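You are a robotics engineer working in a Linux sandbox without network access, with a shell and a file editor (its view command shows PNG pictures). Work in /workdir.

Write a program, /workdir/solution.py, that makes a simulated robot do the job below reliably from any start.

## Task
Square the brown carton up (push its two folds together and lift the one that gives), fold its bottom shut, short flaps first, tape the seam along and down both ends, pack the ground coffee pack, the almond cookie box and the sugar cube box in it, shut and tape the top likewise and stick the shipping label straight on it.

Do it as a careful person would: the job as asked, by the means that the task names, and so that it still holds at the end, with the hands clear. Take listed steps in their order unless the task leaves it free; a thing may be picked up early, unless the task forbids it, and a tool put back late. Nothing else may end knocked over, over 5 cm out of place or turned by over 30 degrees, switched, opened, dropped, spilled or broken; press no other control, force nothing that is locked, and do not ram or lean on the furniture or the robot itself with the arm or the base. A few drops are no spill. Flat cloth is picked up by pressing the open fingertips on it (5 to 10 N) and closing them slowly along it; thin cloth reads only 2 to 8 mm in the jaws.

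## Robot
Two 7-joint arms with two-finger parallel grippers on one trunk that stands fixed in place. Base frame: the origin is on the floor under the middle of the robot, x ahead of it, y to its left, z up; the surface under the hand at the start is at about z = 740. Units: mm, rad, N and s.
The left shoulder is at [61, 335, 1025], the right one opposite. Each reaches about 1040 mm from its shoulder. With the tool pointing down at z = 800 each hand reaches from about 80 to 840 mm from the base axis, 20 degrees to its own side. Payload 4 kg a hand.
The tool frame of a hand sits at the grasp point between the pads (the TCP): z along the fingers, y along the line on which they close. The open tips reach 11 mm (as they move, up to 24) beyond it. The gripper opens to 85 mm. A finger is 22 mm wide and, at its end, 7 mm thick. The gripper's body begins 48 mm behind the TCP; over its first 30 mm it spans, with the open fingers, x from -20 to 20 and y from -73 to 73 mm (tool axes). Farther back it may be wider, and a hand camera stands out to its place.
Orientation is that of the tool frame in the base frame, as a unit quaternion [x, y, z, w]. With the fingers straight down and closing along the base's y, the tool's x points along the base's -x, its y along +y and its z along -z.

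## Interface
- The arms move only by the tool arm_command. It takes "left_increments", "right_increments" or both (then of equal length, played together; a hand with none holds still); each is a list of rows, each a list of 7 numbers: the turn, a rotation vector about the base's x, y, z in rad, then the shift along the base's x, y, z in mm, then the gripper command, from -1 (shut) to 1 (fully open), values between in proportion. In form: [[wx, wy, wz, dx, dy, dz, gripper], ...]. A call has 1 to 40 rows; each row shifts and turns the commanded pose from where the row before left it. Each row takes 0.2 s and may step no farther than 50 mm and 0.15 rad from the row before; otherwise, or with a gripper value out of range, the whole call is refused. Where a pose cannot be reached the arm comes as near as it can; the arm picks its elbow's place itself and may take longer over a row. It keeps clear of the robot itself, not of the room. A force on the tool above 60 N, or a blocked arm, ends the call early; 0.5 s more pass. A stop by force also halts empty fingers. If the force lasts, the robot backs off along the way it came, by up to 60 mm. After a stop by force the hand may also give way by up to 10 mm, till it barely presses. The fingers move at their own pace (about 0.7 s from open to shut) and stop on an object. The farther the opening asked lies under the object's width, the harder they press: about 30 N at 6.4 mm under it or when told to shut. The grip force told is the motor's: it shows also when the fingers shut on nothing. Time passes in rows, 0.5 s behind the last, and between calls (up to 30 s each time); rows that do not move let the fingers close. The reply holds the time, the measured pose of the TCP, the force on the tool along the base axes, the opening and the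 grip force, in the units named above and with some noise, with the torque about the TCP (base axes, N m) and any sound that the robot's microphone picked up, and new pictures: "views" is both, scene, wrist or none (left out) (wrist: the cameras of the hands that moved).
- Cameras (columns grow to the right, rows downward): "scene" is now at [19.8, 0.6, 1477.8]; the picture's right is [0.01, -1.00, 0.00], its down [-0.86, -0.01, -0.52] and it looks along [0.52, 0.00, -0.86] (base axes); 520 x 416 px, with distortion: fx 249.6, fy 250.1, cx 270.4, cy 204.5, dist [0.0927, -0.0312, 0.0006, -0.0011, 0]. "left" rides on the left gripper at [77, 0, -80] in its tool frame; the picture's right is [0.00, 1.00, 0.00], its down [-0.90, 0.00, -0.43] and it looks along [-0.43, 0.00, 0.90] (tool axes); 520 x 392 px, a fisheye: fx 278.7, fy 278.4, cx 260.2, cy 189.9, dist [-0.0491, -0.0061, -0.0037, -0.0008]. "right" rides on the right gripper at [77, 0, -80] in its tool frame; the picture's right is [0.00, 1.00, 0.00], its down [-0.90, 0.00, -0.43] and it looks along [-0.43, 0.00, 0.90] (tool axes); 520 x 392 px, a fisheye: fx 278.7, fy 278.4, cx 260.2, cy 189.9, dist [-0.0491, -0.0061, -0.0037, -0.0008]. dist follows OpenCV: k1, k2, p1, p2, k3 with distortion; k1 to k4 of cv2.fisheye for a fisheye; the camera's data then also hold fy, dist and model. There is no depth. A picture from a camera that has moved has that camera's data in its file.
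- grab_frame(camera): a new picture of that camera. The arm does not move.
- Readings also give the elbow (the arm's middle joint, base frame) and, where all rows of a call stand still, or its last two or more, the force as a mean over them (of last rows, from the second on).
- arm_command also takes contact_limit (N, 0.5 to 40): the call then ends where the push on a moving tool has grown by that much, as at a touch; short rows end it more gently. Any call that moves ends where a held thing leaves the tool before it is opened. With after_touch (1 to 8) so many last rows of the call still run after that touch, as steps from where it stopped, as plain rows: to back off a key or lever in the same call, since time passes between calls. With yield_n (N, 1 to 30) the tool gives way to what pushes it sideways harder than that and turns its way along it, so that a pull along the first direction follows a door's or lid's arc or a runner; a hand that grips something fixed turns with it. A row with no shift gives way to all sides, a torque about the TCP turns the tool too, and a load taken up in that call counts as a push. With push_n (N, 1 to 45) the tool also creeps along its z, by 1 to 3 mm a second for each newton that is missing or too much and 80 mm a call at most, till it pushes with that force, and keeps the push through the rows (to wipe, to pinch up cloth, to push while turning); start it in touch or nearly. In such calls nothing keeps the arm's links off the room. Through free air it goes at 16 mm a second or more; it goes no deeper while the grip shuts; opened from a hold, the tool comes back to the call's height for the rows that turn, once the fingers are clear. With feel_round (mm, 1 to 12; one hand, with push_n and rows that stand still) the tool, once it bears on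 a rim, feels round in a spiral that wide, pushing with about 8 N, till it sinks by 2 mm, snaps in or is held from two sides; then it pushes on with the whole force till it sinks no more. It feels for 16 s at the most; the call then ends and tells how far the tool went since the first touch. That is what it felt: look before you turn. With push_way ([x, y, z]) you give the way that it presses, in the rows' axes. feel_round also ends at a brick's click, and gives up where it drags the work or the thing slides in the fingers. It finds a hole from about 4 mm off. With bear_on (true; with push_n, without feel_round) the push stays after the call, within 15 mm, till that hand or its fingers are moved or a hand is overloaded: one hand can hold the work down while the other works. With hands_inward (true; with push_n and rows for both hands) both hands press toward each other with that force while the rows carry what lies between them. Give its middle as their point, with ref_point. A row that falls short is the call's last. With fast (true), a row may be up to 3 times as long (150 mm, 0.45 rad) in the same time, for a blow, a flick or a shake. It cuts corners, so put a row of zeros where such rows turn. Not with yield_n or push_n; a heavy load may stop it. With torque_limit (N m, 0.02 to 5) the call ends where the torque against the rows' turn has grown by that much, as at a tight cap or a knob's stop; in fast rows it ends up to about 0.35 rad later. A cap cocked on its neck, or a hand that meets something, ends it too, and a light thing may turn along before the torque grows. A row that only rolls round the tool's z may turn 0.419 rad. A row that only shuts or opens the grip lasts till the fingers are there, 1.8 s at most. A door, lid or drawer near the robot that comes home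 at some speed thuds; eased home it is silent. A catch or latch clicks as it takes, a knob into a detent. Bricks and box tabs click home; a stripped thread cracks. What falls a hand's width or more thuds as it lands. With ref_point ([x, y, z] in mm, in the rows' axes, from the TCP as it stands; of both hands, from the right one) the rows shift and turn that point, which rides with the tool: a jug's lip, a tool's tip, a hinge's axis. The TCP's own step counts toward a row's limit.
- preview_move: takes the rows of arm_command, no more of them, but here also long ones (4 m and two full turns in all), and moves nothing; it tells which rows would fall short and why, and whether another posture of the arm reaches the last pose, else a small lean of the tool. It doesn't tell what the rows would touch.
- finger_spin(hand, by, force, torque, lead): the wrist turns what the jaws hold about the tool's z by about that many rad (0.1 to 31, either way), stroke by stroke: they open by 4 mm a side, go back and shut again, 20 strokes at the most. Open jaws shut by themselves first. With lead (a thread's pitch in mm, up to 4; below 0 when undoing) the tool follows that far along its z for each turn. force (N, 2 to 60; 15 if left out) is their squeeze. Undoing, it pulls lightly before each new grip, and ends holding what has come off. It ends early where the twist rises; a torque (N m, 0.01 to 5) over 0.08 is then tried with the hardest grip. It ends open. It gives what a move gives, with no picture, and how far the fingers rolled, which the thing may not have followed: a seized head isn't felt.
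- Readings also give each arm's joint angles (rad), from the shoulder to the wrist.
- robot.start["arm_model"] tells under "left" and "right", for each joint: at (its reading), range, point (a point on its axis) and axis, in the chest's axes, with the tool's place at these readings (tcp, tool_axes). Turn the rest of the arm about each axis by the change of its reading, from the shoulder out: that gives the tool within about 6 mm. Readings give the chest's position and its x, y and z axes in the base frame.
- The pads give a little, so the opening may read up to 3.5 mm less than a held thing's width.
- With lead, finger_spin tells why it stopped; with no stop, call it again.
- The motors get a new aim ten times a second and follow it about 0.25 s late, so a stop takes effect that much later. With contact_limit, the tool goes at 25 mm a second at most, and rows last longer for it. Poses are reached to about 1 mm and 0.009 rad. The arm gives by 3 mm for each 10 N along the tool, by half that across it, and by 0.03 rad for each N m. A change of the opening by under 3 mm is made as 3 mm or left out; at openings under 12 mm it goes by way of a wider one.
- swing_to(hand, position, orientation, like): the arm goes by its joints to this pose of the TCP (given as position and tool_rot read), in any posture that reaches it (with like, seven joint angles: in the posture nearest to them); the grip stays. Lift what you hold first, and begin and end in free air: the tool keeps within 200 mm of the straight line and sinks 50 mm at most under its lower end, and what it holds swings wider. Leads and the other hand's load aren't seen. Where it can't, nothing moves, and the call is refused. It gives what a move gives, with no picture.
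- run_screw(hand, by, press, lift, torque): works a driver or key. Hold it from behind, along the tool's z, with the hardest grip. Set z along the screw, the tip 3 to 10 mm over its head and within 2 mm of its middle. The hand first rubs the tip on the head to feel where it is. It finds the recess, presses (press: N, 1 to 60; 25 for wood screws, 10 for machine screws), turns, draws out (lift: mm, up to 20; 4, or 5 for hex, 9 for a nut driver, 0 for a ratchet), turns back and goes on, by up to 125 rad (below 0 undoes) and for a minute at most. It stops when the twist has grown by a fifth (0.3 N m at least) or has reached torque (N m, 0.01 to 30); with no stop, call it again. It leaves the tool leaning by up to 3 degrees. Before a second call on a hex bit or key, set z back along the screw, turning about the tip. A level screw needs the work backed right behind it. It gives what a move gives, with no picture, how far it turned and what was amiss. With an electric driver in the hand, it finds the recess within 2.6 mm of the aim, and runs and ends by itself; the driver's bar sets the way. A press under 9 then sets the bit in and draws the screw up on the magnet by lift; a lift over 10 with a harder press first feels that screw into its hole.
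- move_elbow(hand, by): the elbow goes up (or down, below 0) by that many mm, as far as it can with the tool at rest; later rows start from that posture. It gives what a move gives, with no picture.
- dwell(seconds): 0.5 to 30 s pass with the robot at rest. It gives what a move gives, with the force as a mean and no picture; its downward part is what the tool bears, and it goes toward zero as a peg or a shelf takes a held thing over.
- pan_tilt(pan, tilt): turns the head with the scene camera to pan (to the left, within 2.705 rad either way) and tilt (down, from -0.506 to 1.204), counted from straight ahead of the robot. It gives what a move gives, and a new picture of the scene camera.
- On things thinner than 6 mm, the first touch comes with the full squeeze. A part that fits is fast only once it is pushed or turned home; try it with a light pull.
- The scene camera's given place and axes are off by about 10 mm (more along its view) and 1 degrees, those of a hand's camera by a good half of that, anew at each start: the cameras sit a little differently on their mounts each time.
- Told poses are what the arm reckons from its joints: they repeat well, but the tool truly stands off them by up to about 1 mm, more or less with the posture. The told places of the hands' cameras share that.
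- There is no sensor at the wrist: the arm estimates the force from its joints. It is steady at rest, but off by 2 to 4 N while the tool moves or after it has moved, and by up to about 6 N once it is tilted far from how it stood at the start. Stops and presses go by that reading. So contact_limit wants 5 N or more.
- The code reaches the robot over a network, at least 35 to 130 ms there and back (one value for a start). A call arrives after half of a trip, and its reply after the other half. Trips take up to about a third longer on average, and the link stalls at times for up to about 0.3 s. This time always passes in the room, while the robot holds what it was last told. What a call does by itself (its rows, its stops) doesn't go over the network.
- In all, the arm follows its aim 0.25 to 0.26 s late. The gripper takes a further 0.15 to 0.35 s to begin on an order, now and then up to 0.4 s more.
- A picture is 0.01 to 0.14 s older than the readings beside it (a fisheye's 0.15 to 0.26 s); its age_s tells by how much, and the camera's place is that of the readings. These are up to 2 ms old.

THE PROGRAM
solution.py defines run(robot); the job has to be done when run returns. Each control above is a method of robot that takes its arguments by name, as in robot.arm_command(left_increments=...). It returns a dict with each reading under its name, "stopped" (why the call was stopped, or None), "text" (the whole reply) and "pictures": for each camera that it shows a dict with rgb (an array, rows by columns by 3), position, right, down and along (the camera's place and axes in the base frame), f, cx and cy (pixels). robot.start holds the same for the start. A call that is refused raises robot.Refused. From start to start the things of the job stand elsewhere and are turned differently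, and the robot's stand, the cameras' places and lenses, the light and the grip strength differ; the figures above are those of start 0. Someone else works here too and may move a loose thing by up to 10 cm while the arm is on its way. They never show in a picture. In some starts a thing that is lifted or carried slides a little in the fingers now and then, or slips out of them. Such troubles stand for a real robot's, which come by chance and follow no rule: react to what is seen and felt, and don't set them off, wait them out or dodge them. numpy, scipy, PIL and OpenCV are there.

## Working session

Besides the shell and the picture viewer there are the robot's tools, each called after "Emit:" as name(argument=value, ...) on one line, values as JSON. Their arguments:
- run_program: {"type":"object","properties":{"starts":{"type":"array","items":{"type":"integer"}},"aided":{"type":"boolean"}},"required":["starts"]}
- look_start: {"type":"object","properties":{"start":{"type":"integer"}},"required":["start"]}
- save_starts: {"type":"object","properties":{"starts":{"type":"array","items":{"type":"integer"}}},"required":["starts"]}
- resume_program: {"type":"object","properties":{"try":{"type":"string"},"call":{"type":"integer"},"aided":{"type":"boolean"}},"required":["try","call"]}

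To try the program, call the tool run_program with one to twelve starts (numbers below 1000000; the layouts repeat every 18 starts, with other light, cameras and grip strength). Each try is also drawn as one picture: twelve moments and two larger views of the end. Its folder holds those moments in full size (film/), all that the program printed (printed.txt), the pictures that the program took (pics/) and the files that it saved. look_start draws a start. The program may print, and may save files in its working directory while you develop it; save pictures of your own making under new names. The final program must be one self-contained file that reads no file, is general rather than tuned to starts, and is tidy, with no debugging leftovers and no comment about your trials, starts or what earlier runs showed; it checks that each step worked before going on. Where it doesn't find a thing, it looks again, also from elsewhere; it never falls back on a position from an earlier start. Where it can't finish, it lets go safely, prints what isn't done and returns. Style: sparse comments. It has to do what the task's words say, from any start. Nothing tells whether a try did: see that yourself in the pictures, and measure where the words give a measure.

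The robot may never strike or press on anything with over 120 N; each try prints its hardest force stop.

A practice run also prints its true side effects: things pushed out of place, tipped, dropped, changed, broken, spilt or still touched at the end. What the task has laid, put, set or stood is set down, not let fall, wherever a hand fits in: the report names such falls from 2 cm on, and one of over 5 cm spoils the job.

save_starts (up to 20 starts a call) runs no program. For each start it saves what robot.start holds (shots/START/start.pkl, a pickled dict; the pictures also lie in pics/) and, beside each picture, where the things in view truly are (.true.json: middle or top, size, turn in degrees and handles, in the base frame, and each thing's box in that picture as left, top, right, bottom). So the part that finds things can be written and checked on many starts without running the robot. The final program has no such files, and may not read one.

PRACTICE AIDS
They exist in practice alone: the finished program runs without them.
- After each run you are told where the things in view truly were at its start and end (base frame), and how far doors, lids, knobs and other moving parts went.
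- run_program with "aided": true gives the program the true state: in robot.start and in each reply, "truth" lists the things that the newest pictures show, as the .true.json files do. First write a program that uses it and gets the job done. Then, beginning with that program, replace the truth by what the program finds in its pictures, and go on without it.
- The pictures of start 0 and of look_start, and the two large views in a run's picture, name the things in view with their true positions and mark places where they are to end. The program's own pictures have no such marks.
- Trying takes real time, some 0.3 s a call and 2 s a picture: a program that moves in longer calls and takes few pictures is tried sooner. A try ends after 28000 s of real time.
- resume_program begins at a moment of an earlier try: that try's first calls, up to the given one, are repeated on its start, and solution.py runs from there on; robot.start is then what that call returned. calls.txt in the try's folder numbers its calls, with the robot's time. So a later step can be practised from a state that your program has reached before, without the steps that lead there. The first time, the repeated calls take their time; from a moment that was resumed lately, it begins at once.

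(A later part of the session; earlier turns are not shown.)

```bash
cd /workdir; cat src/40_cam.py src/42_looks.py
```

```text
LENS, LENS_AXES = vec(77, 0, -80), tool((-0.43, 0, 0.9027), Y)


def climb(score, x, steps, sizes=(1, 0.3)):
    """Where the score is greatest near x."""
    x = np.asarray(x, float)
    for size in sizes:
        simplex = x + size * np.vstack([0 * x, np.diag(steps)])
        x = minimize(lambda v: -score(v), x, method="Nelder-Mead", options={"initial_simplex": simplex, "xatol": 0.1, "fatol": np.inf}).x
    return x


def paint(canvas, uv, value=1):
    cv2.fillConvexPoly(canvas, cv2.convexHull(np.round(np.clip(uv, -3e4, 3e4) * 16).astype(np.int32)), value, cv2.LINE_8, 4)


class View:
    """A picture with the camera that took it."""

    def __init__(self, pic):
        self.rgb = np.asarray(pic["rgb"])
        self.eye = vec(*pic["position"])
        self.axes = Rot.from_matrix(np.column_stack([pic["right"], pic["down"], pic["along"]])).as_matrix()
        self.f, self.c = vec(pic["f"], pic.get("fy", pic["f"])), vec(pic["cx"], pic["cy"])
        self.k, self.fisheye = np.append(pic.get("dist", []), np.zeros(5)), pic.get("model") == "fisheye"
        self.tool = self.axes @ LENS_AXES.T
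        self.tcp = self.eye - self.tool @ LENS

    def mounted(self, error):
        """The view with its camera shifted (mm) and turned about the fingertips (degrees), both in its own axes."""
        view, pivot = copy.copy(self), (vec(0, 0, 8) - LENS) @ LENS_AXES
        view.axes = self.axes @ cv2.Rodrigues(np.radians(error[3:]))[0]
        view.eye = self.eye + self.axes @ (error[:3] + pivot) - view.axes @ pivot
        return view

    def project(self, points):
        x, y, z = np.moveaxis((points - self.eye) @ self.axes, -1, 0)
        k = self.k
        if self.fisheye:
            r = np.maximum(np.hypot(x, y), 1e-9)
            t = np.minimum(np.arctan2(r, z), 1.5)
            s = t * (1 + t**2 * (k[0] + t**2 * (k[1] + t**2 * (k[2] + t**2 * k[3])))) / r
            return np.stack([x * s, y * s], -1) * self.f + self.c
        x, y = x / np.maximum(z, 1e-3), y / np.maximum(z, 1e-3)
        r = np.minimum(x * x + y * y, 2.6)
        s = 1 + r * (k[0] + r * (k[1] + r * k[4]))
        return np.stack([x * s + 2 * k[2] * x * y + k[3] * (r + 2 * x * x), y * s + k[2] * (r + 2 * y * y) + 2 * k[3] * x * y], -1) * self.f + self.c

    def sample(self, points, image):
        uv = np.atleast_2d(self.project(points).astype(np.float32).T).T
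        return cv2.remap(image, uv[..., 0], uv[..., 1], cv2.INTER_LINEAR).reshape(points.shape[:-1] + image.shape[2:])

    def hues(self):
        """Red over green, green over blue and the brightness, as logarithms."""
        r, g, b = np.log(cv2.GaussianBlur(self.rgb.astype(np.float32), (0, 0), 0.7) + 6).transpose(2, 0, 1)
        return r - g, g - b, np.maximum(np.maximum(r, g), b)

    def cast(self):
        """The hue in which this camera shows the steel table."""
        u, w, light = (self.sample(Place(0, 0, 0).put(filled(380, 850, -450, 100, 0, 6)), m) for m in self.hues())
        grey = (np.abs(u - 0.05) < 0.11) & (np.abs(w - 0.07) < 0.13) & (light > 4.6) & (light < 5.48)
        return (float(np.median(u[grey])), float(np.median(w[grey]))) if grey.sum() > 50 else (0.06, 0.09)

    def classify(self, cast, opening=None):
        """Maps that tell from -1 to 1 whether a pixel is of a kind; they are 0 where the hand's own fingers are."""
        u, w, light = self.hues()
        unclipped = np.clip((5.55 - light) / 0.06, 0, 1)
        u, w = u - cast[0] * unclipped, w - cast[1] * unclipped
        least, chroma = np.minimum.reduce, np.hypot(u, w)
        ink = cv2.morphologyEx(light, cv2.MORPH_BLACKHAT, np.ones((21, 21), np.uint8))
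        maps = {"red": (u - 1.2 * np.abs(w) - 0.12) / 0.1, "yellow": least([w - 1.7 * u - 0.1, w - 0.27]) / 0.1, "blue": (-u - w - 0.22) / 0.12,
                "orange": least([(u + w - 0.66) / 0.1, (w - 0.7 * u) / 0.08, (3 * u - w) / 0.08]),
                "brown": least([(u - 0.095) / 0.04, (w - 0.11) / 0.06, (w - 0.6 * u) / 0.05, (2.6 * u - w) / 0.05]),
                "black": least([(4.6 - light) / 0.25, (0.3 - chroma) / 0.1]), "white": least([(light - 5.1) / 0.2, (0.18 - chroma) / 0.06]),
                "ink": (ink - 0.3) / 0.2, "any": 1 + 0 * u}
        for kind in ("red", "yellow", "blue"):
            maps[kind] = np.maximum(maps[kind], np.clip((light - 5.25) / 0.2, 0, 0.7) - 1)
        seen = np.ones(u.shape, np.float32)
        if self.fisheye:
            seen[np.hypot(*(np.indices(u.shape).T - self.c[::-1]).T) > 262] = 0
            for part in finger_parts(opening):
                paint(seen, self.project(self.tcp + part @ self.tool.T), 0)
        self.maps = {kind: np.clip(m, -1, 1) * seen for kind, m in maps.items()}
        return self


def finger_parts(opening):
    w, z = opening / 2, tip(opening)
    pad = np.vstack([block(-13, 11, w - 0.7, w + 8, z - 42, z - 1), block(-10, 8, w, w + 14, z - 42, z - 5)])
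    link = np.vstack([block(-15, 15, w + 2, w + 36, z - 52, z - 41), block(-17, 17, 0, min(72, w + 60), -75, -68)])
    return [part * (1, s, 1) for part in (pad, link) for s in (1, -1)]


def mount_error(views):
    """How a hand's camera sits off its told place, from the outline of the open fingertips, and how sharp that outline is."""
    view, bright = views[0], np.max([v.rgb.max(2) for v in views], 0).astype(np.float32)
    edges = (((10, 44.5, 8.8), (10, 49, 8.8), Z), ((10, 50.3, 7), (10, 50.3, 2), Y), ((6, 42.1, 9), (-8, 42.4, 9), -Y), ((-12, 43.5, 5), (-12, 43.4, -16), -Y))
    rim = np.vstack([np.linspace(a, b, 10) * (1, s, 1) for a, b, _ in edges for s in (1, -1)]) @ view.tool.T + view.tcp
    out = np.repeat([n * (1, s, 1) for _, _, n in edges for s in (1, -1)], 10, 0) @ view.tool.T

    def error(x):
        return vec(*x[:3], 0, 0, x[3])

    def contrast(x, width):
        outside, inside = view.mounted(error(x)).sample(np.array([rim + out * width, rim - out * width]), bright)
        return float(np.tanh((outside - inside) / 120).mean())
    x = max(itertools.product(*[range(-18, 19, 3)] * 3, [0]), key=lambda x: contrast(x, 2.5))
    for width in (2, 1, 0.5):
        x = climb(lambda x: contrast(x, width), x, (1.5, 1.5, 1.5, 0.7))
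    return error(x), contrast(x, 1)


class Sight:
    """A view's maps around some points, redrawn as a plain pinhole picture, in which convex parts can be tried."""

    def __init__(self, view, points, coarse=1):
        self.eye, self.axes = view.eye, tool(points.mean(0) - view.eye, view.axes[:, 0])
        self.f, self.corner = view.f[0] / coarse, 0
        uv = np.clip(self.project(points), -1.6 * self.f, 1.6 * self.f)
        self.corner, self.size = uv.min(0), np.ptp(uv, axis=0).astype(int) + 2
        pixels = (np.indices(self.size).T + self.corner) / self.f
        rays = self.eye + np.dstack([pixels, np.ones(self.size[::-1])]) @ self.axes.T
        uv = view.project(rays).astype(np.float32)
        self.maps = {kind: cv2.remap(cv2.blur(m, (coarse | 1,) * 2), uv, None, cv2.INTER_LINEAR) for kind, m in view.maps.items()}

    def project(self, points):
        q = (points - self.eye) @ self.axes
        return q[:, :2] / np.maximum(q[:, 2:], 1) * self.f - self.corner

    def score(self, parts):
        """How well the parts (kind, weight, points), the later before the earlier, agree with the picture, and the most that they could."""
        shapes = [self.project(points) for _, _, points in parts]
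        uv = np.vstack(shapes)
        (a, b), (c, d) = np.clip(uv.min(0), 0, self.size - 1).astype(int), np.clip(uv.max(0) + 2, 1, self.size).astype(int)
        canvas = np.zeros((d - b, c - a), np.uint8)
        for k, uv in enumerate(shapes):
            paint(canvas, uv - (a, b), k + 1)
        total = most = 0.0
        for k, (kind, weight, _) in enumerate(parts):
            own = canvas == k + 1
            total += weight * self.maps[kind][b:d, a:c][own].sum()
            most += abs(weight) * self.maps["any"][b:d, a:c][own].sum()
        return total, most


def halo(kind, size, z, middle=0, width=20):
    return kind, -0.5, block(middle - size[0] / 2 - width, middle + size[0] / 2 + width, -size[1] / 2 - width, size[1] / 2 + width, z, z)


def on_leaflet(weight, up, across, height, width):
    return "ink", weight, vec(*[(0.45 * t, b, 0.89 * t) for t in (up - height / 2, up + height / 2) for b in (across - width / 2, across + width / 2)])


def goods_looks(kind, a, b, c):
    body = block(-a / 2, a / 2, -b / 2, b / 2, 0, c)
    return [halo(kind, (a, b), c / 2), (kind, 0.5, body), (kind, 2, body[1::2]), (kind, 0.6, block(7 - a / 2, a / 2 - 7, 7 - b / 2, b / 2 - 7, c, c))]


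COLOUR = dict(zip(GOODS, ("red", "yellow", "blue")))
LOOKS = {
    "flat carton": [halo("brown", (341, 241), 5, 70.5), ("brown", 1, block(-99, 240, -120.5, 120.5, 2, 10)),
                    *(("ink", 6, block(37, 42, 52 * s, 120 * s, 11, 11)) for s in (1, -1))],
    "tape gun": [("red", 1, block(-152, -26, -27.5, -6.5, 14, 44)), ("orange", 1, drum(36, 10, 54, 5, 53, 24)), ("red", 1, drum(36, 10, 37, 54, 54, 24))],
    "label": [halo("black", (110, 120), 15, 30), ("black", 1, block(-25, 85, -60, 60, 0, 18)), ("black", 1, block(-15, 39, -45, 45, 0, 72)),
              ("any", 0, block(-15, 39, -45, 45, 75, 75)), ("white", 1, block(-50, 50, -29, 29, 75, 75))],
    "leaflet": [*(on_leaflet(-0.5, up, 0, 85, 410) for up in (47, 132, 217)), *(on_leaflet(1, 217, b, 55, 48) for b in (150, 50, -50, -150)),
                *(on_leaflet(1, 132, b, 50, 66) for b in (150, 50, -50)), *(on_leaflet(1, 47, b, 55, 85) for b in (100, -100))],
    **{name: goods_looks(COLOUR[name], *size) for name, size in GOODS.items()},
}


def tube_looks(lean=8):
    """The squared carton lying on a short wall; it leans to the left."""
    walls = block(-121, 121, -73, 73, 0, 208 * cosd(lean))
    return [halo("brown", (242, 146 + 208 * sind(lean)), 200), ("brown", 1, walls + np.outer(walls[:, 2] - 103, Y * sind(lean)))]


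def open_looks(rim, angles):
    """The carton with its flaps (far, near, left, right) standing out by those angles."""
    parts = [("brown", 1, block(-104, 104, -74, 74, rim - 60, rim - 2))]
    for out, angle in zip((X, -X, Y, -Y), angles):
        half, away, z = (68, 102, rim - 4) if out[0] else (99, 72, rim)
        axes = np.array([np.cross(Z, out), out * cosd(angle) - Z * sind(angle), Z * cosd(angle) + out * sind(angle)])
        parts.append(("brown", 1, block(-half, half, -2, 2, 0, 70) @ axes + out * away + Z * z))
    return parts


def shut_looks(top, seam):
    """The shut carton; its seam is a dark line or lies under tape."""
    strip = ("ink", 8, block(-98, 98, -0.8, 0.8, top, top)) if seam == "ink" else ("orange", 0.5, block(-104, 104, -24, 24, top, top))
    return [halo("brown", (208, 148), top, 0, 12), ("any", 0, block(-108, 108, -78, 78, 0, top - 60)), ("brown", 1, block(-104, 104, -74, 74, top - 90, top)), strip]


def placed(parts, place, shear=0):
    return [(kind, weight, place.put(points + np.outer(points[:, 1], X * sind(shear)))) for kind, weight, points in parts]


def match(views, shape, start, steps, margin=30):
    """Refines the numbers in start till the parts shape(numbers) suit the views; gives them, the agreement (up to 1) and the area in view."""
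    start, steps = np.asarray(start, float), np.asarray(steps, float)
    around = (np.vstack([points for _, _, points in shape(start)])[:, None] + margin * block(-1, 1, -1, 1, 0, 0)).reshape(-1, 3)

    def score(x):
        parts = shape(x)
        return np.sum([sight.score(parts) for sight in sights], 0) * coarse**2
    x = start
    for coarse in (3, 1):
        sights = [Sight(view, around, coarse) for view in views]
        stiff = 3e-4 * score(start)[1]
        x = climb(lambda x: score(x)[0] - stiff * (((x - start) / steps)**2).sum(), x, steps * coarse / 3)
    total, area = score(x)
    return x, total / max(area, 1), area


def candidates(view, parts, centre, reach, yaws):
    """The few places around centre at which the parts, as seen from above, suit a view best."""
    grid = centre * (1, 1, 0) + Z * TABLE + np.moveaxis(np.mgrid[-reach - 250:reach + 251:5, -reach - 250:reach + 251:5, :1], 0, -1)[:, :, 0]
    plans = [view.sample(grid + Z * (points[:, 2].mean() + points[:, 2].max()) / 2, view.maps[kind]) * weight for kind, weight, points in parts]
    half, found = int(max(np.hypot(*points[:, :2].T).max() for _, _, points in parts) / 5) + 1, []
    for yaw in yaws:
        stencil = np.zeros((2 * half + 1,) * 2, np.uint8)
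        for k, (_, _, points) in enumerate(parts):
            paint(stencil, (points @ rot(Z, yaw).T)[:, 1::-1] / 5 + half, k + 1)
        score = sum(cv2.filter2D(plan, -1, np.float32(stencil == k + 1), borderType=cv2.BORDER_CONSTANT) for k, plan in enumerate(plans))[50:-50, 50:-50]
        i, j = np.unravel_index(score.argmax(), score.shape)
        found.append((-score[i, j], Place(*grid[50 + i, 50 + j, :2], yaw)))
    out = []
    for _, place in sorted(found, key=lambda f: f[0]):
        if all(norm(place.c - p.c) > 40 or abs(wrap(place.yaw - p.yaw)) > 35 for p in out):
            out.append(place)
    return out[:3]


def locate(views, name, guesses):
    """The best fit of a thing near any of the guesses: its place, the agreement and the area in view."""
    fits = [match(views, lambda x: placed(LOOKS[name], Place(*x)), (*g.c[:2], g.yaw), (8, 8, 4)) for g in guesses]
    x, agreement, area = max(fits, key=lambda f: f[1] * f[2])
    return Place(*x), agreement, area
```

```bash
cd /workdir; cat src/10_arm.py src/20_bot.py src/30_shapes.py src/45_truth.py
```

```text
class Arm:
    """Kinematics of one arm, in the base frame."""

    def __init__(self, start, hand):
        m = start["arm_model"][hand]
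        axes, chest = np.array(start["chest axes"], float).T, vec(*start["chest position"])
        self.side = SIDE[hand]
        self.at, self.range = vec(*m["at"]), np.array(m["range"])
        self.point = np.array(m["point"]) @ axes.T + chest
        self.axis = np.array([unit(axes @ a) for a in m["axis"]])
        self.tcp = axes @ m["tcp"] + chest
        self.R = Rot.from_matrix(axes @ np.array(m["tool_axes"]).T).as_matrix()
        self.K = np.array([np.cross(np.eye(3), a) for a in self.axis])
        self.KK = self.K @ self.K

    def forward(self, q):
        d = (q - self.at)[:, None, None]
        turns = np.eye(3) + np.sin(d) * self.K + (1 - np.cos(d)) * self.KK
        R, t, points, axes = np.eye(3), np.zeros(3), np.zeros((7, 3)), np.zeros((7, 3))
        for i in range(7):
            points[i], axes[i] = R @ self.point[i] + t, R @ self.axis[i]
            R = R @ turns[i]
            t = points[i] - R @ self.point[i]
        return R @ self.tcp + t, R @ self.R, points, axes

    def inverse(self, p, R, q, rounds=40, fixed=None):
        q = np.array(q, float)
        for _ in range(rounds):
            tcp, Rq, points, axes = self.forward(q)
            e = np.concatenate([(p - tcp) / 300, cv2.Rodrigues(R @ Rq.T)[0][:, 0]])
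            if e @ e < 2e-5:
                return q, True
            arm = (tcp - points) / 300
            J = np.hstack([axes[:, [1, 2, 0]] * arm[:, [2, 0, 1]] - axes[:, [2, 0, 1]] * arm[:, [1, 2, 0]], axes]).T
            if fixed is not None:
                J[:, fixed] = 0
            dq = J.T @ np.linalg.solve(J @ J.T + 1e-3 * np.eye(6), e)
            q = np.clip(q + dq * min(1, 0.4 / max(np.abs(dq).max(), 1e-9)), self.range[:, 0], self.range[:, 1])
        return q, False

    def ease(self, q):
        """How far a posture is from the joints' ends, a straight wrist or shoulder, the table and the other arm."""
        tcp, _, (*_, elbow, _, _, _), _ = self.forward(q)
        room = np.minimum(q - self.range[:, 0], self.range[:, 1] - q) * [1, 1, 1, 3, 1, 2, 1]
        return min(room.min(), 0.25 + 0.6 * abs(q[5]), 0.04 + 0.55 * max(q[1], 0), (elbow[2] - 900) / 250,
                   (self.side * elbow[1] - min(110, self.side * tcp[1] + 140)) / 200)

    def follow(self, q, poses, floor=-1.0):
        """The least ease along a path that starts in posture q."""
        p, R = self.forward(q)[:2]
        worst = 9.0
        for p1, R1, *_ in poses:
            a = turn_between(R, R1)
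            n = int(max(norm(p1 - p) / 90, norm(a) / 0.3)) + 1
            for k in range(1, n + 1):
                q, ok = self.inverse(p + (p1 - p) * k / n, cv2.Rodrigues(a * k / n)[0] @ R, q, 8)
                worst = min(worst, self.ease(q)) if ok else -1.0
                if worst <= floor:
                    return worst
            p, R = p1, R1
        return worst

    def postures(self, p, R):
        """Postures that reach a pose, for several places of the elbow and both ways of the wrist."""
        for q3 in (-0.6, -0.3, -0.9, 0.0, -1.2, 0.3, -1.5):
            for q5, q7 in ((0, 0), (0, 2), (0, -2), (-1.8, 0), (1.8, 0), (-1.8, 2), (-1.8, -2)):
                q, ok = self.inverse(p, R, [-0.1, 0.7, q3, 1.7, q5, 1.1, q7], 25, fixed=2)
                if ok:
                    other = q * [1, 1, 1, 1, 1, -1, 1]
                    other[[4, 6]] -= math.pi * np.sign(q[[4, 6]])
                    yield from (q, other)
                    break

    def best(self, poses, near=None):
        """The ease and the first posture of the easiest way along a path, with a usual wrist and a posture like near preferred."""
        top, choice = -1.0, None
        for q in self.postures(*poses[0][:2]):
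            share = (0.3 if q[5] < 0 else 1) * (1 if near is None else 1 - 0.06 * np.abs(q - near).max())
            ease = min(self.follow(q, poses, top / share if top > 0 else top), 0.5)
            score = ease * share if ease > 0 else ease
            if score > top:
                top, choice = score, q
        return top, choice


def roll_of(h, R):
    """How a hand is rolled: 0 with its camera ahead, 90 with it outward, -180 with it towards the robot."""
    axis = np.cross(R[:, 2], -Z)
    x = R[:, 0] if norm(axis) < 1e-6 else rot(axis, math.degrees(math.atan2(norm(axis), -R[2, 2]))) @ R[:, 0]
    return wrap(SIDE[h] * math.degrees(math.atan2(x[1], x[0])) + 40) - 40


def rolled(h, roll):
    return rot(Z, SIDE[h] * roll) @ FORWARD


class Bot:
    """Moves the hands along paths of poses (place, axes, opening) and keeps the last readings."""

    def __init__(self, robot):
        self.robot = robot
        self.arm = {h: Arm(robot.start, h) for h in HANDS}
        self.p, self.R, self.q, self.force, self.width, self.aim = {}, {}, {}, {}, {}, {}
        self.heard = ""
        self.read(robot.start)
        self.grip = dict(self.width)

    def read(self, reply, loaded=()):
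        """The hands in loaded keep their commanded pose, which a load may bend them away from."""
        self.last = reply
        self.heard += str(reply.get("heard", ""))
        for h in HANDS:
            self.p[h], self.R[h] = vec(*reply[h + "_position"]), Rot.from_quat(reply[h + "_tool_rot"]).as_matrix()
            self.q[h], self.width[h] = vec(*reply[h + "_joint angles"]), reply[h + "_grip_width"]
            self.force[h] = vec(*reply.get(h + "_mean force", reply[h + "_wrist_force"]))
            if h not in loaded:
                self.aim[h] = (self.p[h], self.R[h])

    def pose(self, h):
        return (*self.aim[h], self.grip[h])

    def rows(self, paths, step, turn):
        """The pose of each row, the hands passing their paths' poses at the same time."""
        out = {h: [self.pose(h)] for h in paths}
        for k in range(max(map(len, paths.values()))):
            legs = {}
            for h, path in paths.items():
                (p, R, _), (p1, R1, opening) = out[h][-1], path[min(k, len(path) - 1)]
                legs[h] = (p, R, p1 - p, turn_between(R, R1), opening)
            n = math.ceil(max(max(norm(d) / step, norm(a) / turn, 0.5) for _, _, d, a, _ in legs.values()))
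            for h, (p, R, d, a, opening) in legs.items():
                out[h] += [(p + d * i / n, cv2.Rodrigues(a * i / n)[0] @ R, opening) for i in range(1, n + 1)]
        return {h: v[1:] for h, v in out.items()}

    def play(self, paths, step=49.0, turn=0.149, settle=0, touch=None, carrying=False, strict=True):
        """Plays the paths together. With touch (N), tells whether they ended early on a touch."""
        todo = {h: v + v[-1:] * settle for h, v in self.rows(paths, step, turn).items()}
        while any(todo.values()):
            args = {"contact_limit": touch} if touch else {}
            for h, v in todo.items():
                args[h + "_increments"] = [[*map(float, turn_between(a[1], b[1])), *map(float, b[0] - a[0]), float(np.clip(b[2] / 42.5 - 1, -1, 1))]
                                           for a, b in zip([self.aim[h]] + v, v[:40])]
            reply = self.robot.arm_command(**args)
            stop, short = reply["stopped"] or "", "out of reach" in reply["text"]
            row = re.search(r"row (\d+)", stop)
            n = min(int(row[1]) if row else 40, len(v))
            for h, v in todo.items():
                self.aim[h], self.grip[h] = v[n - 1][:2], v[n - 1][2]
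            self.read(reply, () if stop else [h for h in HANDS if not (short and h in todo)])
            dbg_call(self)
            if "left the tool" in stop:
                if carrying is True or carrying and carrying + " hand" in stop:
                    raise Slipped("the held thing slipped out")
            elif "changed by" in stop:
                return True
            elif stop:
                raise Trouble("a hand ran into something")
            elif short and strict and any(norm(self.p[h] - v[n - 1][0]) > 12 or norm(turn_between(self.R[h], v[n - 1][1])) > 0.12 for h, v in todo.items()):
                raise Short("a pose is out of reach")
            todo = self.rows({h: v[n - 1:] for h, v in todo.items()}, 49.9, 0.1499) if stop or short and n < len(v) else {h: v[n:] for h, v in todo.items()}
        return False

    def go(self, h, *poses, **how):
        return self.play({h: poses}, **how)

    def both(self, path, **how):
        return self.play({h: path(h) for h in HANDS}, **how)

    def shift(self, h, d, **how):
        return self.go(h, shifted(self.pose(h), d), **how)

    def jaws(self, h, opening, settle=4):
        self.go(h, (*self.aim[h], opening), settle=settle)
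        return self.width[h]

    def route(self, h, path, height, wide):
        """A way through the free air to a path, nearer to the shoulder if need be, and the ease of both."""
        up, over = raised(h, self.pose(h), height), raised(h, path[0], height)
        a, b = roll_of(h, up[1]), roll_of(h, over[1])
        half = cv2.Rodrigues(turn_between(up[1], over[1]) / 2)[0] @ up[1] if abs(a - b) < 100 else rolled(h, (a + b) / 2)
        mid = (up[0] + over[0]) / 2 + Y * SIDE[h] * wide * (abs(a - b) > 60)
        ways = []
        for pull in (0, 80, 160):
            way = [up, (mid + unit((SHOULDER[h] - mid) * (1, 1, 0)) * pull, half, over[2]), over]
            ways.append((self.arm[h].follow(self.q[h], way + list(path)), way))
            if ways[-1][0] >= 0.15:
                break
        return max(ways, key=lambda w: w[0])

    def swing(self, h, pose, q):
        """Goes to a pose by the joints, by way of a place near the shoulder if the straight way is refused; tells whether it got there."""
        def to(p, R, like):
            try:
                self.read(self.robot.swing_to(hand=h, position=p.tolist(), orientation=Rot.from_matrix(R).as_quat().tolist(), like=like.tolist()), [OTHER[h]])
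                dbg_call(self)
                return True
            except self.robot.Refused as why:
                dbg("   REFUSED", str(why)[:200])
                return False
        there = self.arm[h].inverse(*pose[:2], q, 80)[0]
        if to(*pose[:2], there):
            return True
        near = vec(400, 330 * SIDE[h], SAFE + 70)
        ways = [(np.abs(way - there).max(), R, way) for R in (FORWARD, rolled(h, -60)) for way in self.arm[h].postures(near, R)]
        return to(near, *min(ways, key=lambda w: w[0])[1:]) and to(*pose[:2], there)

    def travel(self, paths, height=SAFE, again=False, **how):
        """Brings each hand through the free air to the first pose of its path, in a posture that suits the whole path."""
        routes, swings, high = {}, {}, max(SAFE, height) + 60
        for h, path in paths.items():
            now, routes[h] = self.route(h, path, height, 60 * (len(paths) > 1))
            now *= 0.3 if self.q[h][5] < 0 < now and not how.get("carrying") else 1
            if now < (0.06 if how.get("carrying") else 0.15) or again:
                up, _, over = routes[h]
                ease, q = self.arm[h].best([over, *path], self.q[h])
                dbg("   posture", h, "%.2f -> %.2f" % (now, ease), q)
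                if ease > (-1 if again else now + 0.03):
                    if again or self.arm[h].follow(self.q[h], routes[h]) < 0.05 or q[5] * self.q[h][5] < 0:
                        routes[h], over = [raised(h, up, high)], raised(h, over, high)
                    swings[h] = (over, q)
        try:
            if swings:
                self.play({h: routes[h][:1] for h in paths}, strict=False, **how)
                for h in sorted(paths, key=lambda h: -norm(paths[h][0][0] - self.p[OTHER[h]])):
                    if routes[h][1:]:
                        self.go(h, *routes[h][1:], **how)
                    if h in swings and not self.swing(h, *swings[h]):
                        self.go(h, *self.route(h, paths[h], height, 0)[1], **how)
            self.play({h: ([] if swings else routes[h]) + [paths[h][0]] for h in paths}, **how)
        except Short:
            dbg("   SHORT in travel")
            if again:
                raise
            self.travel(paths, height, True, **how)
        self.aim.update({h: (self.p[h], self.R[h]) for h in paths})

    def wait(self, seconds):
        self.read(self.robot.dwell(seconds=seconds), HANDS)


def block(a0, a1, b0, b1, z0, z1):
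    return vec(*itertools.product((a0, a1), (b0, b1), (z0, z1)))


def drum(a, b, r, z0, z1, n=16):
    return vec(*[(a + r * cosd(t), b + r * sind(t), z) for t in np.arange(n) * 360 / n for z in (z0, z1)])


GOODS = {"ground coffee pack": (115, 58, 40), "almond cookie box": (110, 52, 38), "sugar cube box": (85, 55, 30)}
BULK = {
    "flat carton": [block(-100, 241, -121, 121, 0, 10)],
    "tape gun": [drum(33, 10, 56, 0, 58, 8), block(60, 154, -63, -15, 0, 58), block(-153, -20, -29, -5, 0, 50)],
    "label": [block(-25, 86, -60, 60, 0, 77), block(-51, 0, -30, 30, 70, 77)],
    "leaflet": [np.vstack([block(0, 193, -210, 210, 0, 25), block(180, 193, -210, 210, 0, 265)])],
    "open carton": [np.vstack([block(-104, 104, -74, 74, 0, 178), block(-104, 104, -128, 128, 150, 165)])],
    **{name: [block(-a / 2, a / 2, -b / 2, b / 2, 0, c)] for name, (a, b, c) in GOODS.items()},
}


def outline(a0, a1, b0, b1, z, spacing=25):
    a, b = (np.linspace(lo, hi, int((hi - lo) / spacing) + 2) for lo, hi in ((a0, a1), (b0, b1)))
    return vec(*[(i, j, z) for i in a for j in (b0, b1)], *[(i, j, z) for j in b[1:-1] for i in (a0, a1)])


def filled(a0, a1, b0, b1, z, spacing=25):
    a, b = (np.linspace(lo, hi, int((hi - lo) / spacing) + 2) for lo, hi in ((a0, a1), (b0, b1)))
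    return vec(*itertools.product(a, b, [z]))


def footprint(size, z=12):
    return filled(-size[0] / 2, size[0] / 2, -size[1] / 2, size[1] / 2, z)


def hand_points(pose):
    """Points on the hand's hull: fingers, knuckles, camera and wrist."""
    p, R, opening = pose
    w = opening / 2
    cuts = ((0, -11, 11, w + 7), (30, -11, 11, w + 12), (35, -20, 20, w + 17), (60, -20, 20, min(73, w + 40)), (95, -20, 20, min(73, w + 61)),
            (105, -58, 97, 22), (145, -58, 97, 22), (145, -45, 45, 45), (215, -45, 45, 45), (285, -45, 45, 45))
    points = np.vstack([outline(x0, x1, -y, y, tip(opening) - back, 45) for back, x0, x1, y in cuts])
    return p + points @ R.T


class Room:
    """The things on the table, as obstacles."""

    def __init__(self, places):
        self.planes = [ConvexHull(place.put(part)).equations for name, place in places.items() for part in BULK[name]]

    def gap(self, points):
        """The least distance of each set of points (the last but one axis) from the things."""
        return np.min([(points @ e[:, :3].T + e[:, 3]).max(-1).min(-1) for e in self.planes], 0)


def ground(places):
    """A function for how deep points lie within the part of the table that the things show to be there."""
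    feet = [place.put(block(-60, 200, -50, 50, 0, 0) if name == "flat carton" else np.vstack(BULK[name])) for name, place in places.items()]
    e = ConvexHull(np.vstack(feet)[:, :2]).equations
    return lambda points: -(points[..., :2] @ e[:, :2].T + e[:, 2]).max(-1)


def true_place(name, T):
    if name == "flat carton":
        t = T.get("brown carton")
        return t and Place(*t["centre"][:2], t["yaw"])
    t = T.get({"tape gun": "red tape gun", "label": "shipping label", "leaflet": "carton leaflet"}.get(name, name))
    if not t:
        return None
    if name == "leaflet":
        return Place(*t["centre"][:2], t["yaw"] + 90).moved(-96, 0)
    return Place(*t["centre"][:2], t["yaw"] + 90 * (name == "label"))


def true_box(T, lying=False):
    f = T.get("brown carton")
    if not f:
        return None
    yaw = wrap(f["yaw"] + 90 * lying, 180)
    walls = [t for n, t in T.items() if n.endswith("wall")]
    if lying and walls:
        yaw = wrap(math.degrees(math.atan2(*walls[0]["axis"][1::-1])), 180)
    return Place(*f["centre"][:2], yaw).moved(0, -72)


class Eyes:
    """Stand-in that takes the pictures but reads the truth."""

    def __init__(self, bot):
        self.bot = bot

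    def truth(self, cams, tag):
        T = {}
        for cam in cams:
            T.update(dbg_truth(self.bot.robot.grab_frame(camera=cam), tag, cam))
        return T

    def calibrate(self):
        self.truth(HANDS, "calibrate")

    def survey(self):
        T = self.truth(["scene"], "survey")
        T = {**KNOWN["K"][str(START[0] % 18)], **{t["name"]: t for t in self.bot.robot.start["truth"]}, **T}
        places = {n: true_place(n, T) for n in BULK if n != "open carton"}
        dbg("   missing", [n for n, p in places.items() if p is None])
        return {n: p for n, p in places.items() if p}

    def closer(self, h, places):
        T = self.truth([h], "closer")
        eye = self.bot.p[h] + X * 77
        return {n: true_place(n, T) or p for n, p in places.items() if -330 < (middle(n, p) - eye)[0] < 40 and abs((middle(n, p) - eye)[1]) < 230}

    def find(self, name, guess, cams):
        if MOCK:
            return guess
        p = true_place(name, self.truth(cams, "find " + name)) or true_place(name, self.truth(["scene"], "find " + name)) or guess
        return p.moved(0, 0, 180 * round(wrap(guess.yaw - p.yaw) / 180))

    def search(self, name):
        return true_place(name, self.truth(["scene"], "search " + name))

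    def carton(self, state, guess, cam):
        if MOCK:
            return guess
        T = self.truth([cam, "scene"], "carton " + state)
        dbg_line(T, state)
        box = true_box(T, state == "lying")
        if box:
            dbg("   box off by", np.round(guess.local(box.c)[:2], 1), "%.1f" % (box.yaw - guess.yaw))
        return box or guess

    def held(self, h, name):
        self.truth([h], "held " + name)

    def gun(self, guess):
        if MOCK:
            return Gun(GUN_GRIP - X * 0.4 * MOCK[0], MOCK[0])
        t = self.truth(["right"], "gun").get("red tape gun") or self.truth(["scene"], "gun").get("red tape gun")
        if not t:
            return guess
        R, p = self.bot.R["right"], self.bot.p["right"]
        c, h = R.T @ (vec(*t["centre"]) - p), R.T @ (vec(*t["handles"][0]) - p)
        droop = math.degrees(math.atan2((c - h)[2], (c - h)[0]))
        g = -Gun(droop=droop).R @ c
        dbg("   gun droop %.1f grip" % droop, np.round(g, 1))
        return Gun(vec(g[0], -17, g[2]), droop)
```

```bash
cd /workdir; cat src/50_paths.py src/60_plan.py
```

```text
STAND_HOLD, FLIP_HOLD = ((52, 0), 35, 1), ((0, 18), 45, 2)
RIM_UP, RIM_DOWN, FLOOR, SHOVE, SPLAY = 106, 172, 8, 165, 60


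def press_pose(h, flat, turn, z):
    """Shut fingertips over the flat carton, the two hands side by side on a line turned against its length."""
    line = flat.moved(70, 0, turn)
    point = line.at(-90 * SIDE[h], 0, z)
    return touching(within_reach(h, point * (1, 1, 0) + Z * 860, tool(-Z, line.e2)), point, -Z, 0)


def lifter_axes(flat, angle):
    return rot(flat.e2, -np.interp(angle, (40, 85), (0, 20))) @ tool(-Z, flat.e1)


def lifter_pose(flat, angle, reach=193, back=0):
    """The left fingertips at the rim of the front wall, which stands at that angle on its hinge."""
    return tips_at(lifter_axes(flat, angle), flat.at(100 - back - reach * cosd(angle), 0, 3 + reach * sind(angle)), 50, 11)


def blocker_pose(flat, lean, gap, back=0):
    """The right fingertips behind the right fold."""
    R = tool(-Z * cosd(lean) - flat.e1 * sind(lean), -flat.e1)
    return tips_at(R, flat.at(240 - back + gap, 0, 2 + 22 * sind(lean)), 50, 11)


def opening_paths(flat):
    """Both hands from the folds to where the front wall stands upright; the carton slides to the left meanwhile."""
    left, right = [], []
    for a in (0, 3, 6, 10, *range(15, 90, 5), 89):
        k = np.clip((a - 25) / 55, 0, 1)
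        left.append(lifter_pose(flat, a, 193, SHOVE * k))
        right.append(blocker_pose(flat, 46 * k, -5 + 7 * k, SHOVE * k))
    for a, gap in ((94, 6), (99, 14), (103, 26), (105, 45)):
        left.append(lifter_pose(flat, a, 193 + (a - 89) * 0.3, SHOVE))
        right.append(blocker_pose(flat, 46, gap, SHOVE))
    right += [shifted(right[-1], flat.e1 * a + Z * z) for a, z in ((40, 30), (120, 130), (150, 225))]
    return {"left": left + left[-1:] * 3, "right": right}


def bending_pose(flat, angle, lift=0):
    """The right fingertips on the top wall of the tube, close to its left fold."""
    along = np.interp(angle, (105, 114, 122, 129), (121, 128, 128, 120)) - SHOVE - 200 * cosd(angle)
    return tips_at(tool(-Z - flat.e1 * 1.6, -flat.e1), flat.at(along, 0, 6.5 + lift + 200 * sind(angle)), 50, -11)


def clamp_pose(h, box, z, roll, gap, hold, most, firm):
    """A hand flat on a long wall. The carton's middle is z over the table; roll is 0 upright, 90 lying, 180 bottom up.
    hold is the hands' place across the carton and towards its top, most how steeply they come down on it when it stands."""
    inward, up, slope = -SIDE[h] * box.e2, Z * cosd(roll) + box.e1 * sind(roll), most * cosd(roll)
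    grip = box.at(0, 0, z) + np.cross(up, box.e2) * hold[0] + up * hold[1]
    edge = math.copysign(11, slope)
    gap *= max(firm, 1 + 3 * sind(slope)**2) if gap < 0 else 1
    return tips_at(tool(inward * cosd(slope) - up * sind(slope), up), grip + up * edge - inward * (74 + gap), 60, edge)


def standing_path(h, tube, spot, gap):
    path = [clamp_pose(h, tube, z, 90, gap, *STAND_HOLD) for z in (104, 210)]
    return path + [clamp_pose(h, tube.toward(spot, k * k), 210, 90 + 90 * k, gap, *STAND_HOLD) for k in np.linspace(0, 1, 13)[1:]]


def flipping_path(h, box, spot, gap):
    """The carton is turned over in the air before the robot, where both wrists have room."""
    air = Place(450, -130, 3)
    path = [clamp_pose(h, box, z, 180, gap, *FLIP_HOLD) for z in (121, 215)]
    for k in np.linspace(0, 1, 25)[1:]:
        there = min(1, 3.5 * k, 3.5 * (1 - k))
        path.append(clamp_pose(h, (box if k < 0.5 else spot).toward(air, there), 215 + 30 * there, 180 - 180 * k, gap, *FLIP_HOLD))
    return path


class Flap:
    """A hand's poses on a flap that it bends by some angle from upright, away from out. The hand leans to its own side."""

    def __init__(self, h, box, hinge, out, opening, reach, leans):
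        self.side, self.across, self.hinge, self.out, self.opening, self.reach, self.leans = SIDE[h], box.e2, hinge, out, opening, reach, leans

    def pose(self, angle, lift=0):
        R = tool(-Z - self.across * self.side * np.interp(angle, (-45, 15), self.leans), -self.across)
        n, along = -Z * sind(angle) - self.out * cosd(angle), Z * cosd(angle) - self.out * sind(angle)
        return touching(R, self.hinge + along * self.reach - n * (4 + lift), n, self.opening)

    def approach(self, splay):
        """The way to the outer face of a flap that stands out by up to splay."""
        pose = self.pose(-splay, 18 - splay / 6)
        return [shifted(pose, self.out * splay * 0.45 + Z * 70), shifted(pose, self.out * splay * 0.45), pose]


def short_flaps(box, rim):
    return {h: Flap(h, box, box.at(-100 * s, -8 * s, rim - 4), -box.e1 * s, 0, 46, (0.38, 0.38)) for h, s in SIDE.items()}


def long_flaps(box, rim):
    return {h: Flap(h, box, box.at(0, 70 * s, rim), box.e2 * s, 60, 50, (0.75, 1.2)) for h, s in SIDE.items()}


def spread_flaps(box, rim):
    return {h: Flap(h, box, box.at(0, 74 * s, rim), -box.e2 * s, 30, 48, (0.4, 0.4)) for h, s in SIDE.items()}


def span_pose(box, rim):
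    """The open left hand across the seam, one finger on each long flap."""
    return tips_at(tool(-Z, -box.e1), box.at(-50, 0, rim + 4), 85)


def side_pose(box, rim):
    """The left hand on the left rim of the shut carton, clear of the seam."""
    return tips_at(tool(-Z - box.e2 * 0.9, -box.e2), box.at(0, 60, rim + 11), 85)


ROLLER, ROLLER_R = vec(141, -50, 0), 12.5
GUN_GRIP, FAR_LEAN, NEAR_LEAN = vec(-43, -17, 1), -12, -51


class Gun:
    """The tape gun as the right hand holds it: the TCP's place and axes in the gun's frame."""

    def __init__(self, p=GUN_GRIP, droop=0):
        self.p, self.droop, self.R = p, droop, rot(Y, -droop) @ FORWARD

    def pose(self, box, a, z, lean, b=0):
        """The hand's pose with the roller at that place of the carton; lean 0 is nose down, below 0 nose ahead."""
        nose, back = -Z * cosd(lean) - box.e1 * sind(lean), box.e1 * cosd(lean) - Z * sind(lean)
        A = np.column_stack([nose, back, np.cross(nose, back)])
        return box.at(a, b, z) + A @ (self.p - ROLLER), A @ self.R, 0

    def roller(self, p, R):
        return p + R @ self.R.T @ (ROLLER - self.p)

    def course(self, box, top, lean):
        """The outline of the whole run, from beside the far wall to the cut."""
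        marks = ((135, top + 70, -25, -100), (140, top + 20, -25), (140, top - 50, lean), (112, top - 50, lean), (112, top + 8, lean),
                 (0, top + 8, lean), (-110, top + 8, -51), (-110, top - 64, -51), (-110, top - 52, -38), (-135, top - 55, -38), (-135, top - 30, -30, -120))
        return [self.pose(box, *m) for m in marks]


def label_poses(label, goal, top):
    """The left hand, its fingers dipping a little, beside the label's free end, on it, and holding it just over the goal."""
    d = rot(Z, -72) @ X
    R, corner = tool(d, np.cross(Z, d)), -39 * X - 12 * d
    on = tips_at(label.R @ R @ rot(X, 8), label.put(corner + Z * 75), 30)
    return shifted(on, label.R @ d * -44), on, tips_at(goal.R @ R @ rot(X, 15), goal.put(corner + Z * (top + 10)), 0)


def dipped(pose, lift, angle):
    """A level hand's pose, lifted and with its fingers turned down."""
    return pose[0] + Z * lift, pose[1] @ rot(X, angle), pose[2]


def label_path(label, box):
    beside, on, lay = label_poses(label, box.moved(0, 38), RIM_UP + 4)
    return [dipped(beside, 145, 27), dipped(beside, 50, 6), beside, on, dipped(on, 125, 27), dipped(lay, 80, 20), lay, shifted(lay, -box.e1 * 40)]


def overlook_pose(box, top):
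    """The right hand with its camera straight over the carton."""
    R = tool(-Z + box.e1 * 0.2, box.e1)
    return box.at(25, 0, top + 235) - R @ (77, 0, -80), R, 85


def grasp_pose(place, size, lift=0):
    """A hand on one of the goods, leaning so that its camera and its back stand out equally far."""
    R = tool(-Z + place.e1 * 0.17, place.e1)
    return (*tips_at(R, place.at(3, 0, size[2] - 22 + lift), size[1])[:2], size[1] + 18)


def drag_pose(R, place, size, lift):
    return touching(R, place.at(0, 0, size[2] + lift), -Z, 0)


def stow_pose(box, size, along, level):
    """A hand with one of the goods in the carton, leaning away from the nearer end."""
    place = box.moved(along, 0, -90)
    p, R, opening = grasp_pose(place, size)
    lean, middle = rot(box.e2, -along / 3), place.at(0, 0, size[2] / 2)
    return middle + lean @ (p - middle) + Z * (level + size[1] / 2 * sind(abs(along) / 3)), lean @ R, opening


def first_easy(arms, ranked, paths, enough=0.2, tries=14):
    """The first of the ranked (cost, place) whose paths the arms manage well, else the best of them."""
    top, choice = -9.0, None
    for cost, place in ranked[:tries]:
        ease = 9.0
        for h, path in paths(place):
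            ease = min(ease, arms[h].best(path)[0])
            if ease <= top:
                break
        dbg("   try %.0f %.0f %.0f cost %.0f ease %.2f" % (*place.c[:2], place.yaw, cost, ease))
        if ease > top:
            top, choice = ease, place
        if ease > enough:
            break
    if choice is None:
        raise Trouble("there is no room to work in")
    return choice


def spaced(ranked):
    """The ranked places without those that lie close to a better one."""
    out = []
    for cost, place in sorted(ranked, key=lambda r: r[0]):
        if all(norm(place.c - p.c) + 4 * abs(place.yaw - p.yaw) > 28 for _, p in out):
            out.append((cost, place))
        if len(out) == 60:
            break
    return out


def squaring_place(arms, places):
    """Where the flat carton has to lie so that both hands fit at its folds."""
    flat = places["flat carton"]
    room, depth = Room({k: v for k, v in places.items() if k != "flat carton"}), ground(places)
    zero = Place(0, 0, 0)
    poses = [lifter_pose(zero, 0, 207), blocker_pose(zero, 0, 7), *opening_paths(zero)["right"][6:20:3]]
    hands = zero.local(np.vstack([hand_points(p) for p in poses]))
    hands = hands[hands[:, 2] < 90]
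    rim, walls = np.vstack([outline(-100, 241, -121, 121, 5), filled(-60, 200, -80, 80, 5, 45)]), block(-60, 200, -45, 45, 0, 0)
    centre = flat.at(70, 0)
    options = [flat] + [Place(centre[0] + dx, centre[1] + dy, yaw).moved(-70, 0)
                        for dx in range(-240, 181, 20) for dy in range(-90, 91, 10) for yaw in range(-120, -59, 6)]
    ranked = []
    for group in (options[i:i + 200] for i in range(0, len(options), 200)):
        fingers, edges = (room.gap(np.array([o.put(points) for o in group])) for points in (hands, rim))
        inside = depth(np.array([o.put(walls) for o in group])).min(-1)
        for o, f, e, d in zip(group, fingers, edges, inside):
            x, y, _ = o.at(70, 0)
            cost = 4 * max(0, 14 - f) + 20 * max(0, 4 - f) + 3 * max(0, -d) + 0.05 * abs(o.yaw + 88)**1.7 + 0.3 * max(0, 380 - x)
            cost += 0.8 * max(0, norm((o.at(140 - SHOVE, 0) - (61, 335, TABLE))) - 700)
            if o is not flat:
                cost += 15 + 5 * max(0, 10 - e) + 0.08 * norm(o.at(70, 0) - centre) + 0.1 * abs(o.yaw - flat.yaw)
            ranked.append((cost, o))
    least = min(4, room.gap(flat.put(rim))) - 6
    ranked = spaced((cost + 6 * max(0, least - room.gap(np.vstack([slide_place(flat, o, k).put(rim) for k in np.linspace(0, 1, 9)]))), o)
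                    for cost, o in sorted(ranked, key=lambda r: r[0])[:250])

    def paths(o):
        tube = o.moved(170 - SHOVE, 0, 90)
        yield "left", opening_paths(o)["left"][::8]
        yield "right", opening_paths(o)["right"][::8] + [bending_pose(o, 100, 30), bending_pose(o, 129)]
        for h in HANDS:
            yield h, [clamp_pose(h, tube, z, 90, gap, *STAND_HOLD) for z, gap in ((200, 45), (104, 45), (104, -6), (210, -6))]
    return first_easy(arms, ranked, paths)


def slide_place(flat, goal, k):
    return flat.moved(70, 0).toward(goal.moved(70, 0), k).moved(-70, 0)


def working_place(arms, places, depth, rim, droops):
    """Where the carton has to stand: clear of the things, its seam in the direction that suits the arm with the gun."""
    room, zero = Room(places), Place(0, 0, 0)
    poses = [clamp_pose(h, zero, z, roll, gap, *hold) for h in HANDS for gap in (0, 30)
             for z, roll, hold in ((121, 180, STAND_HOLD), (121, 180, FLIP_HOLD), (55, 0, FLIP_HOLD))]
    hands = zero.local(np.vstack([hand_points(p) for p in poses]))
    hands = hands[hands[:, 2] < 110]
    gun = np.vstack([drum(112, 0, 32, rim - 60, rim - 30, 8), drum(150, 0, 32, rim - 60, rim - 30, 8), drum(200, 0, 30, rim + 20, rim + 90, 8)])
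    body = filled(-104, 104, -74, 74, 5)
    ranked = []
    for x, y in itertools.product(range(400, 611, 10), range(-330, -89, 10)):
        yaw = math.degrees(math.atan2(y + 345, x - 60)) - (x - 480) * 0.065 + np.interp(np.mean(droops), (0, 17, 35), (-5, 0, 4))
        o = Place(x, y, yaw)
        near = min(room.gap(o.put(hands)), room.gap(o.put(gun)))
        cost = 2 * max(0, 45 - room.gap(o.put(body))) + 3 * max(0, 15 - near) + 20 * max(0, 3 - min(near, room.gap(o.put(body)) - 8))
        cost += 0.3 * max(0, 110 - room.gap(o.put(body))) * (rim == RIM_UP)
        cost += 4 * max(0, 85 - depth(o.c)) + 0.15 * math.hypot(x - 470, y + 210) + 0.5 * max(0, math.hypot(x - 61, y - 335) - 715)
        ranked.append((cost, o))

    def paths(o):
        for droop in droops:
            yield "right", Gun(GUN_GRIP - X * droop * 0.4, droop).course(o, rim + 4, FAR_LEAN)
        yield "left", [*long_flaps(o, rim)["left"].approach(SPLAY if rim == RIM_UP else 30), span_pose(o, rim)]
    return first_easy(arms, spaced(ranked), paths, 0.15)


def labelling_place(arms, places, box):
    """Where the carton has to stand so that the left hand can hold the label level over it."""
    room = Room(places)
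    ranked = [(0, box)]
    for dx, dy, yaw in itertools.product((0, 25, 50, 75), (0, -25, -50, -75), (5, 15, 25)):
        o = Place(box.c[0] + dx, box.c[1] + dy, yaw)
        hands = np.vstack([hand_points(clamp_pose(h, o, 55, 0, gap, *FLIP_HOLD)) for h in HANDS for gap in (0, 30)])
        if room.gap(hands) > 8 and room.gap(o.put(filled(-104, 104, -74, 74, 5))) > 20:
            ranked.append((math.hypot(o.c[0] - 480, o.c[1] + 210) + abs(yaw - 15), o))
    return first_easy(arms, spaced(ranked), lambda o: [("left", label_path(places["label"], o))], 0.12)


def grasping(arms, room, place, size, then=()):
    """The hand, and the thing's place turned to suit it, for taking one of the goods and lifting it; None if it lies badly."""
    if room.gap(place.put(np.vstack([footprint(size, z) for z in (72, 110, 150, 175)]))) < 8:
        return None
    options = []
    for h, turned in itertools.product(HANDS, (place, place.moved(0, 0, 180))):
        path = [grasp_pose(turned, size, z) for z in (200, 130, 65, 0)]
        away = [norm(wrist(h, pose)) for pose in (path[0], *then)]
        if away[0] < 728 and room.gap(np.vstack([hand_points(p) for p in path])) > 6:
            options.append((5 * max(max(away), 690) + abs(roll_of(h, path[0][1]) + 50 * SIDE[h]) + 100 * (h == "right"), h, turned, path))
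    return next(((h, turned) for _, h, turned, path in sorted(options, key=lambda o: o[0]) if arms[h].best(path)[0] > 0.08), None)


def dragging(arms, room, depth, place, size):
    """The hand, its axes and the shift with which one of the goods can be dragged to where it can be taken, or None."""
    body = footprint(size)
    least = min(8, room.gap(place.put(body)) - 1)
    for length, heading in itertools.product((30, 55, 80, 110, 150), (180, 150, 210, 120, 240, 90, 270, 60, 300, 30, 330, 0)):
        d = vec(cosd(heading), sind(heading), 0) * length
        goal = Place(*(place.c + d)[:2], place.yaw)
        if depth(goal.c) < min(depth(place.c), 10) or min(room.gap(place.put(body) + d * k) for k in (0.25, 0.5, 0.75, 1)) < least:
            continue
        if not grasping(arms, room, goal, size) or not grasping(arms, room, Place(*(goal.c - unit(d) * 12)[:2], place.yaw), size):
            continue
        options = []
        for h, roll, lean in itertools.product(HANDS, (0, -45, 45, -90, 90), (0 * X, X, -X, Y, -Y)):
            R = within_reach(h, place.at(0, 0, 130), tool(-Z + lean * 0.45, rolled(h, roll)[:, 0]))
            path = [drag_pose(R, p, size, z) for p, z in ((place, 150), (place, 70), (place, 0), (goal, 0), (goal, 70), (goal, 150))]
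            gap = min(room.gap(np.vstack([hand_points(p) for p in path])), 20)
            if gap > 5:
                options.append((norm(place.c - SHOULDER[h]) / 10 + 15 * norm(lean) + abs(roll) / 10 - 2 * gap, h, R, path))
        for _, h, R, path in sorted(options, key=lambda o: o[0])[:6]:
            if arms[h].best(path)[0] > 0.08:
                return h, R, d
    return None


def spare_place(arms, h, room, depth, size):
    """A free place on the table where that hand can set one of the goods down, well away from the carton."""
    ranked = []
    for x, y, yaw in itertools.product(range(340, 661, 20), range(-40, 301, 20), (0, 35 * -SIDE[h], 70 * -SIDE[h])):
        o = Place(x, y, yaw)
        if depth(o.c) > -110 and depth(o.c - Y * 150) > 0:
            ranked.append((3 * max(0, 45 - room.gap(o.put(footprint(size)))) + max(0, -depth(o.c)) + 0.4 * max(0, 100 - y) + 0.1 * abs(x - 480), o))
    for _, o in spaced(ranked):
        path = [grasp_pose(o, size, z) for z in (200, 130, 65, 0)]
        if room.gap(np.vstack([hand_points(p) for p in path])) > 10 and arms[h].best(path)[0] > 0.08 and grasping(arms, room, o, size):
            return o
    raise Trouble("there is no room to set the goods aside")
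```

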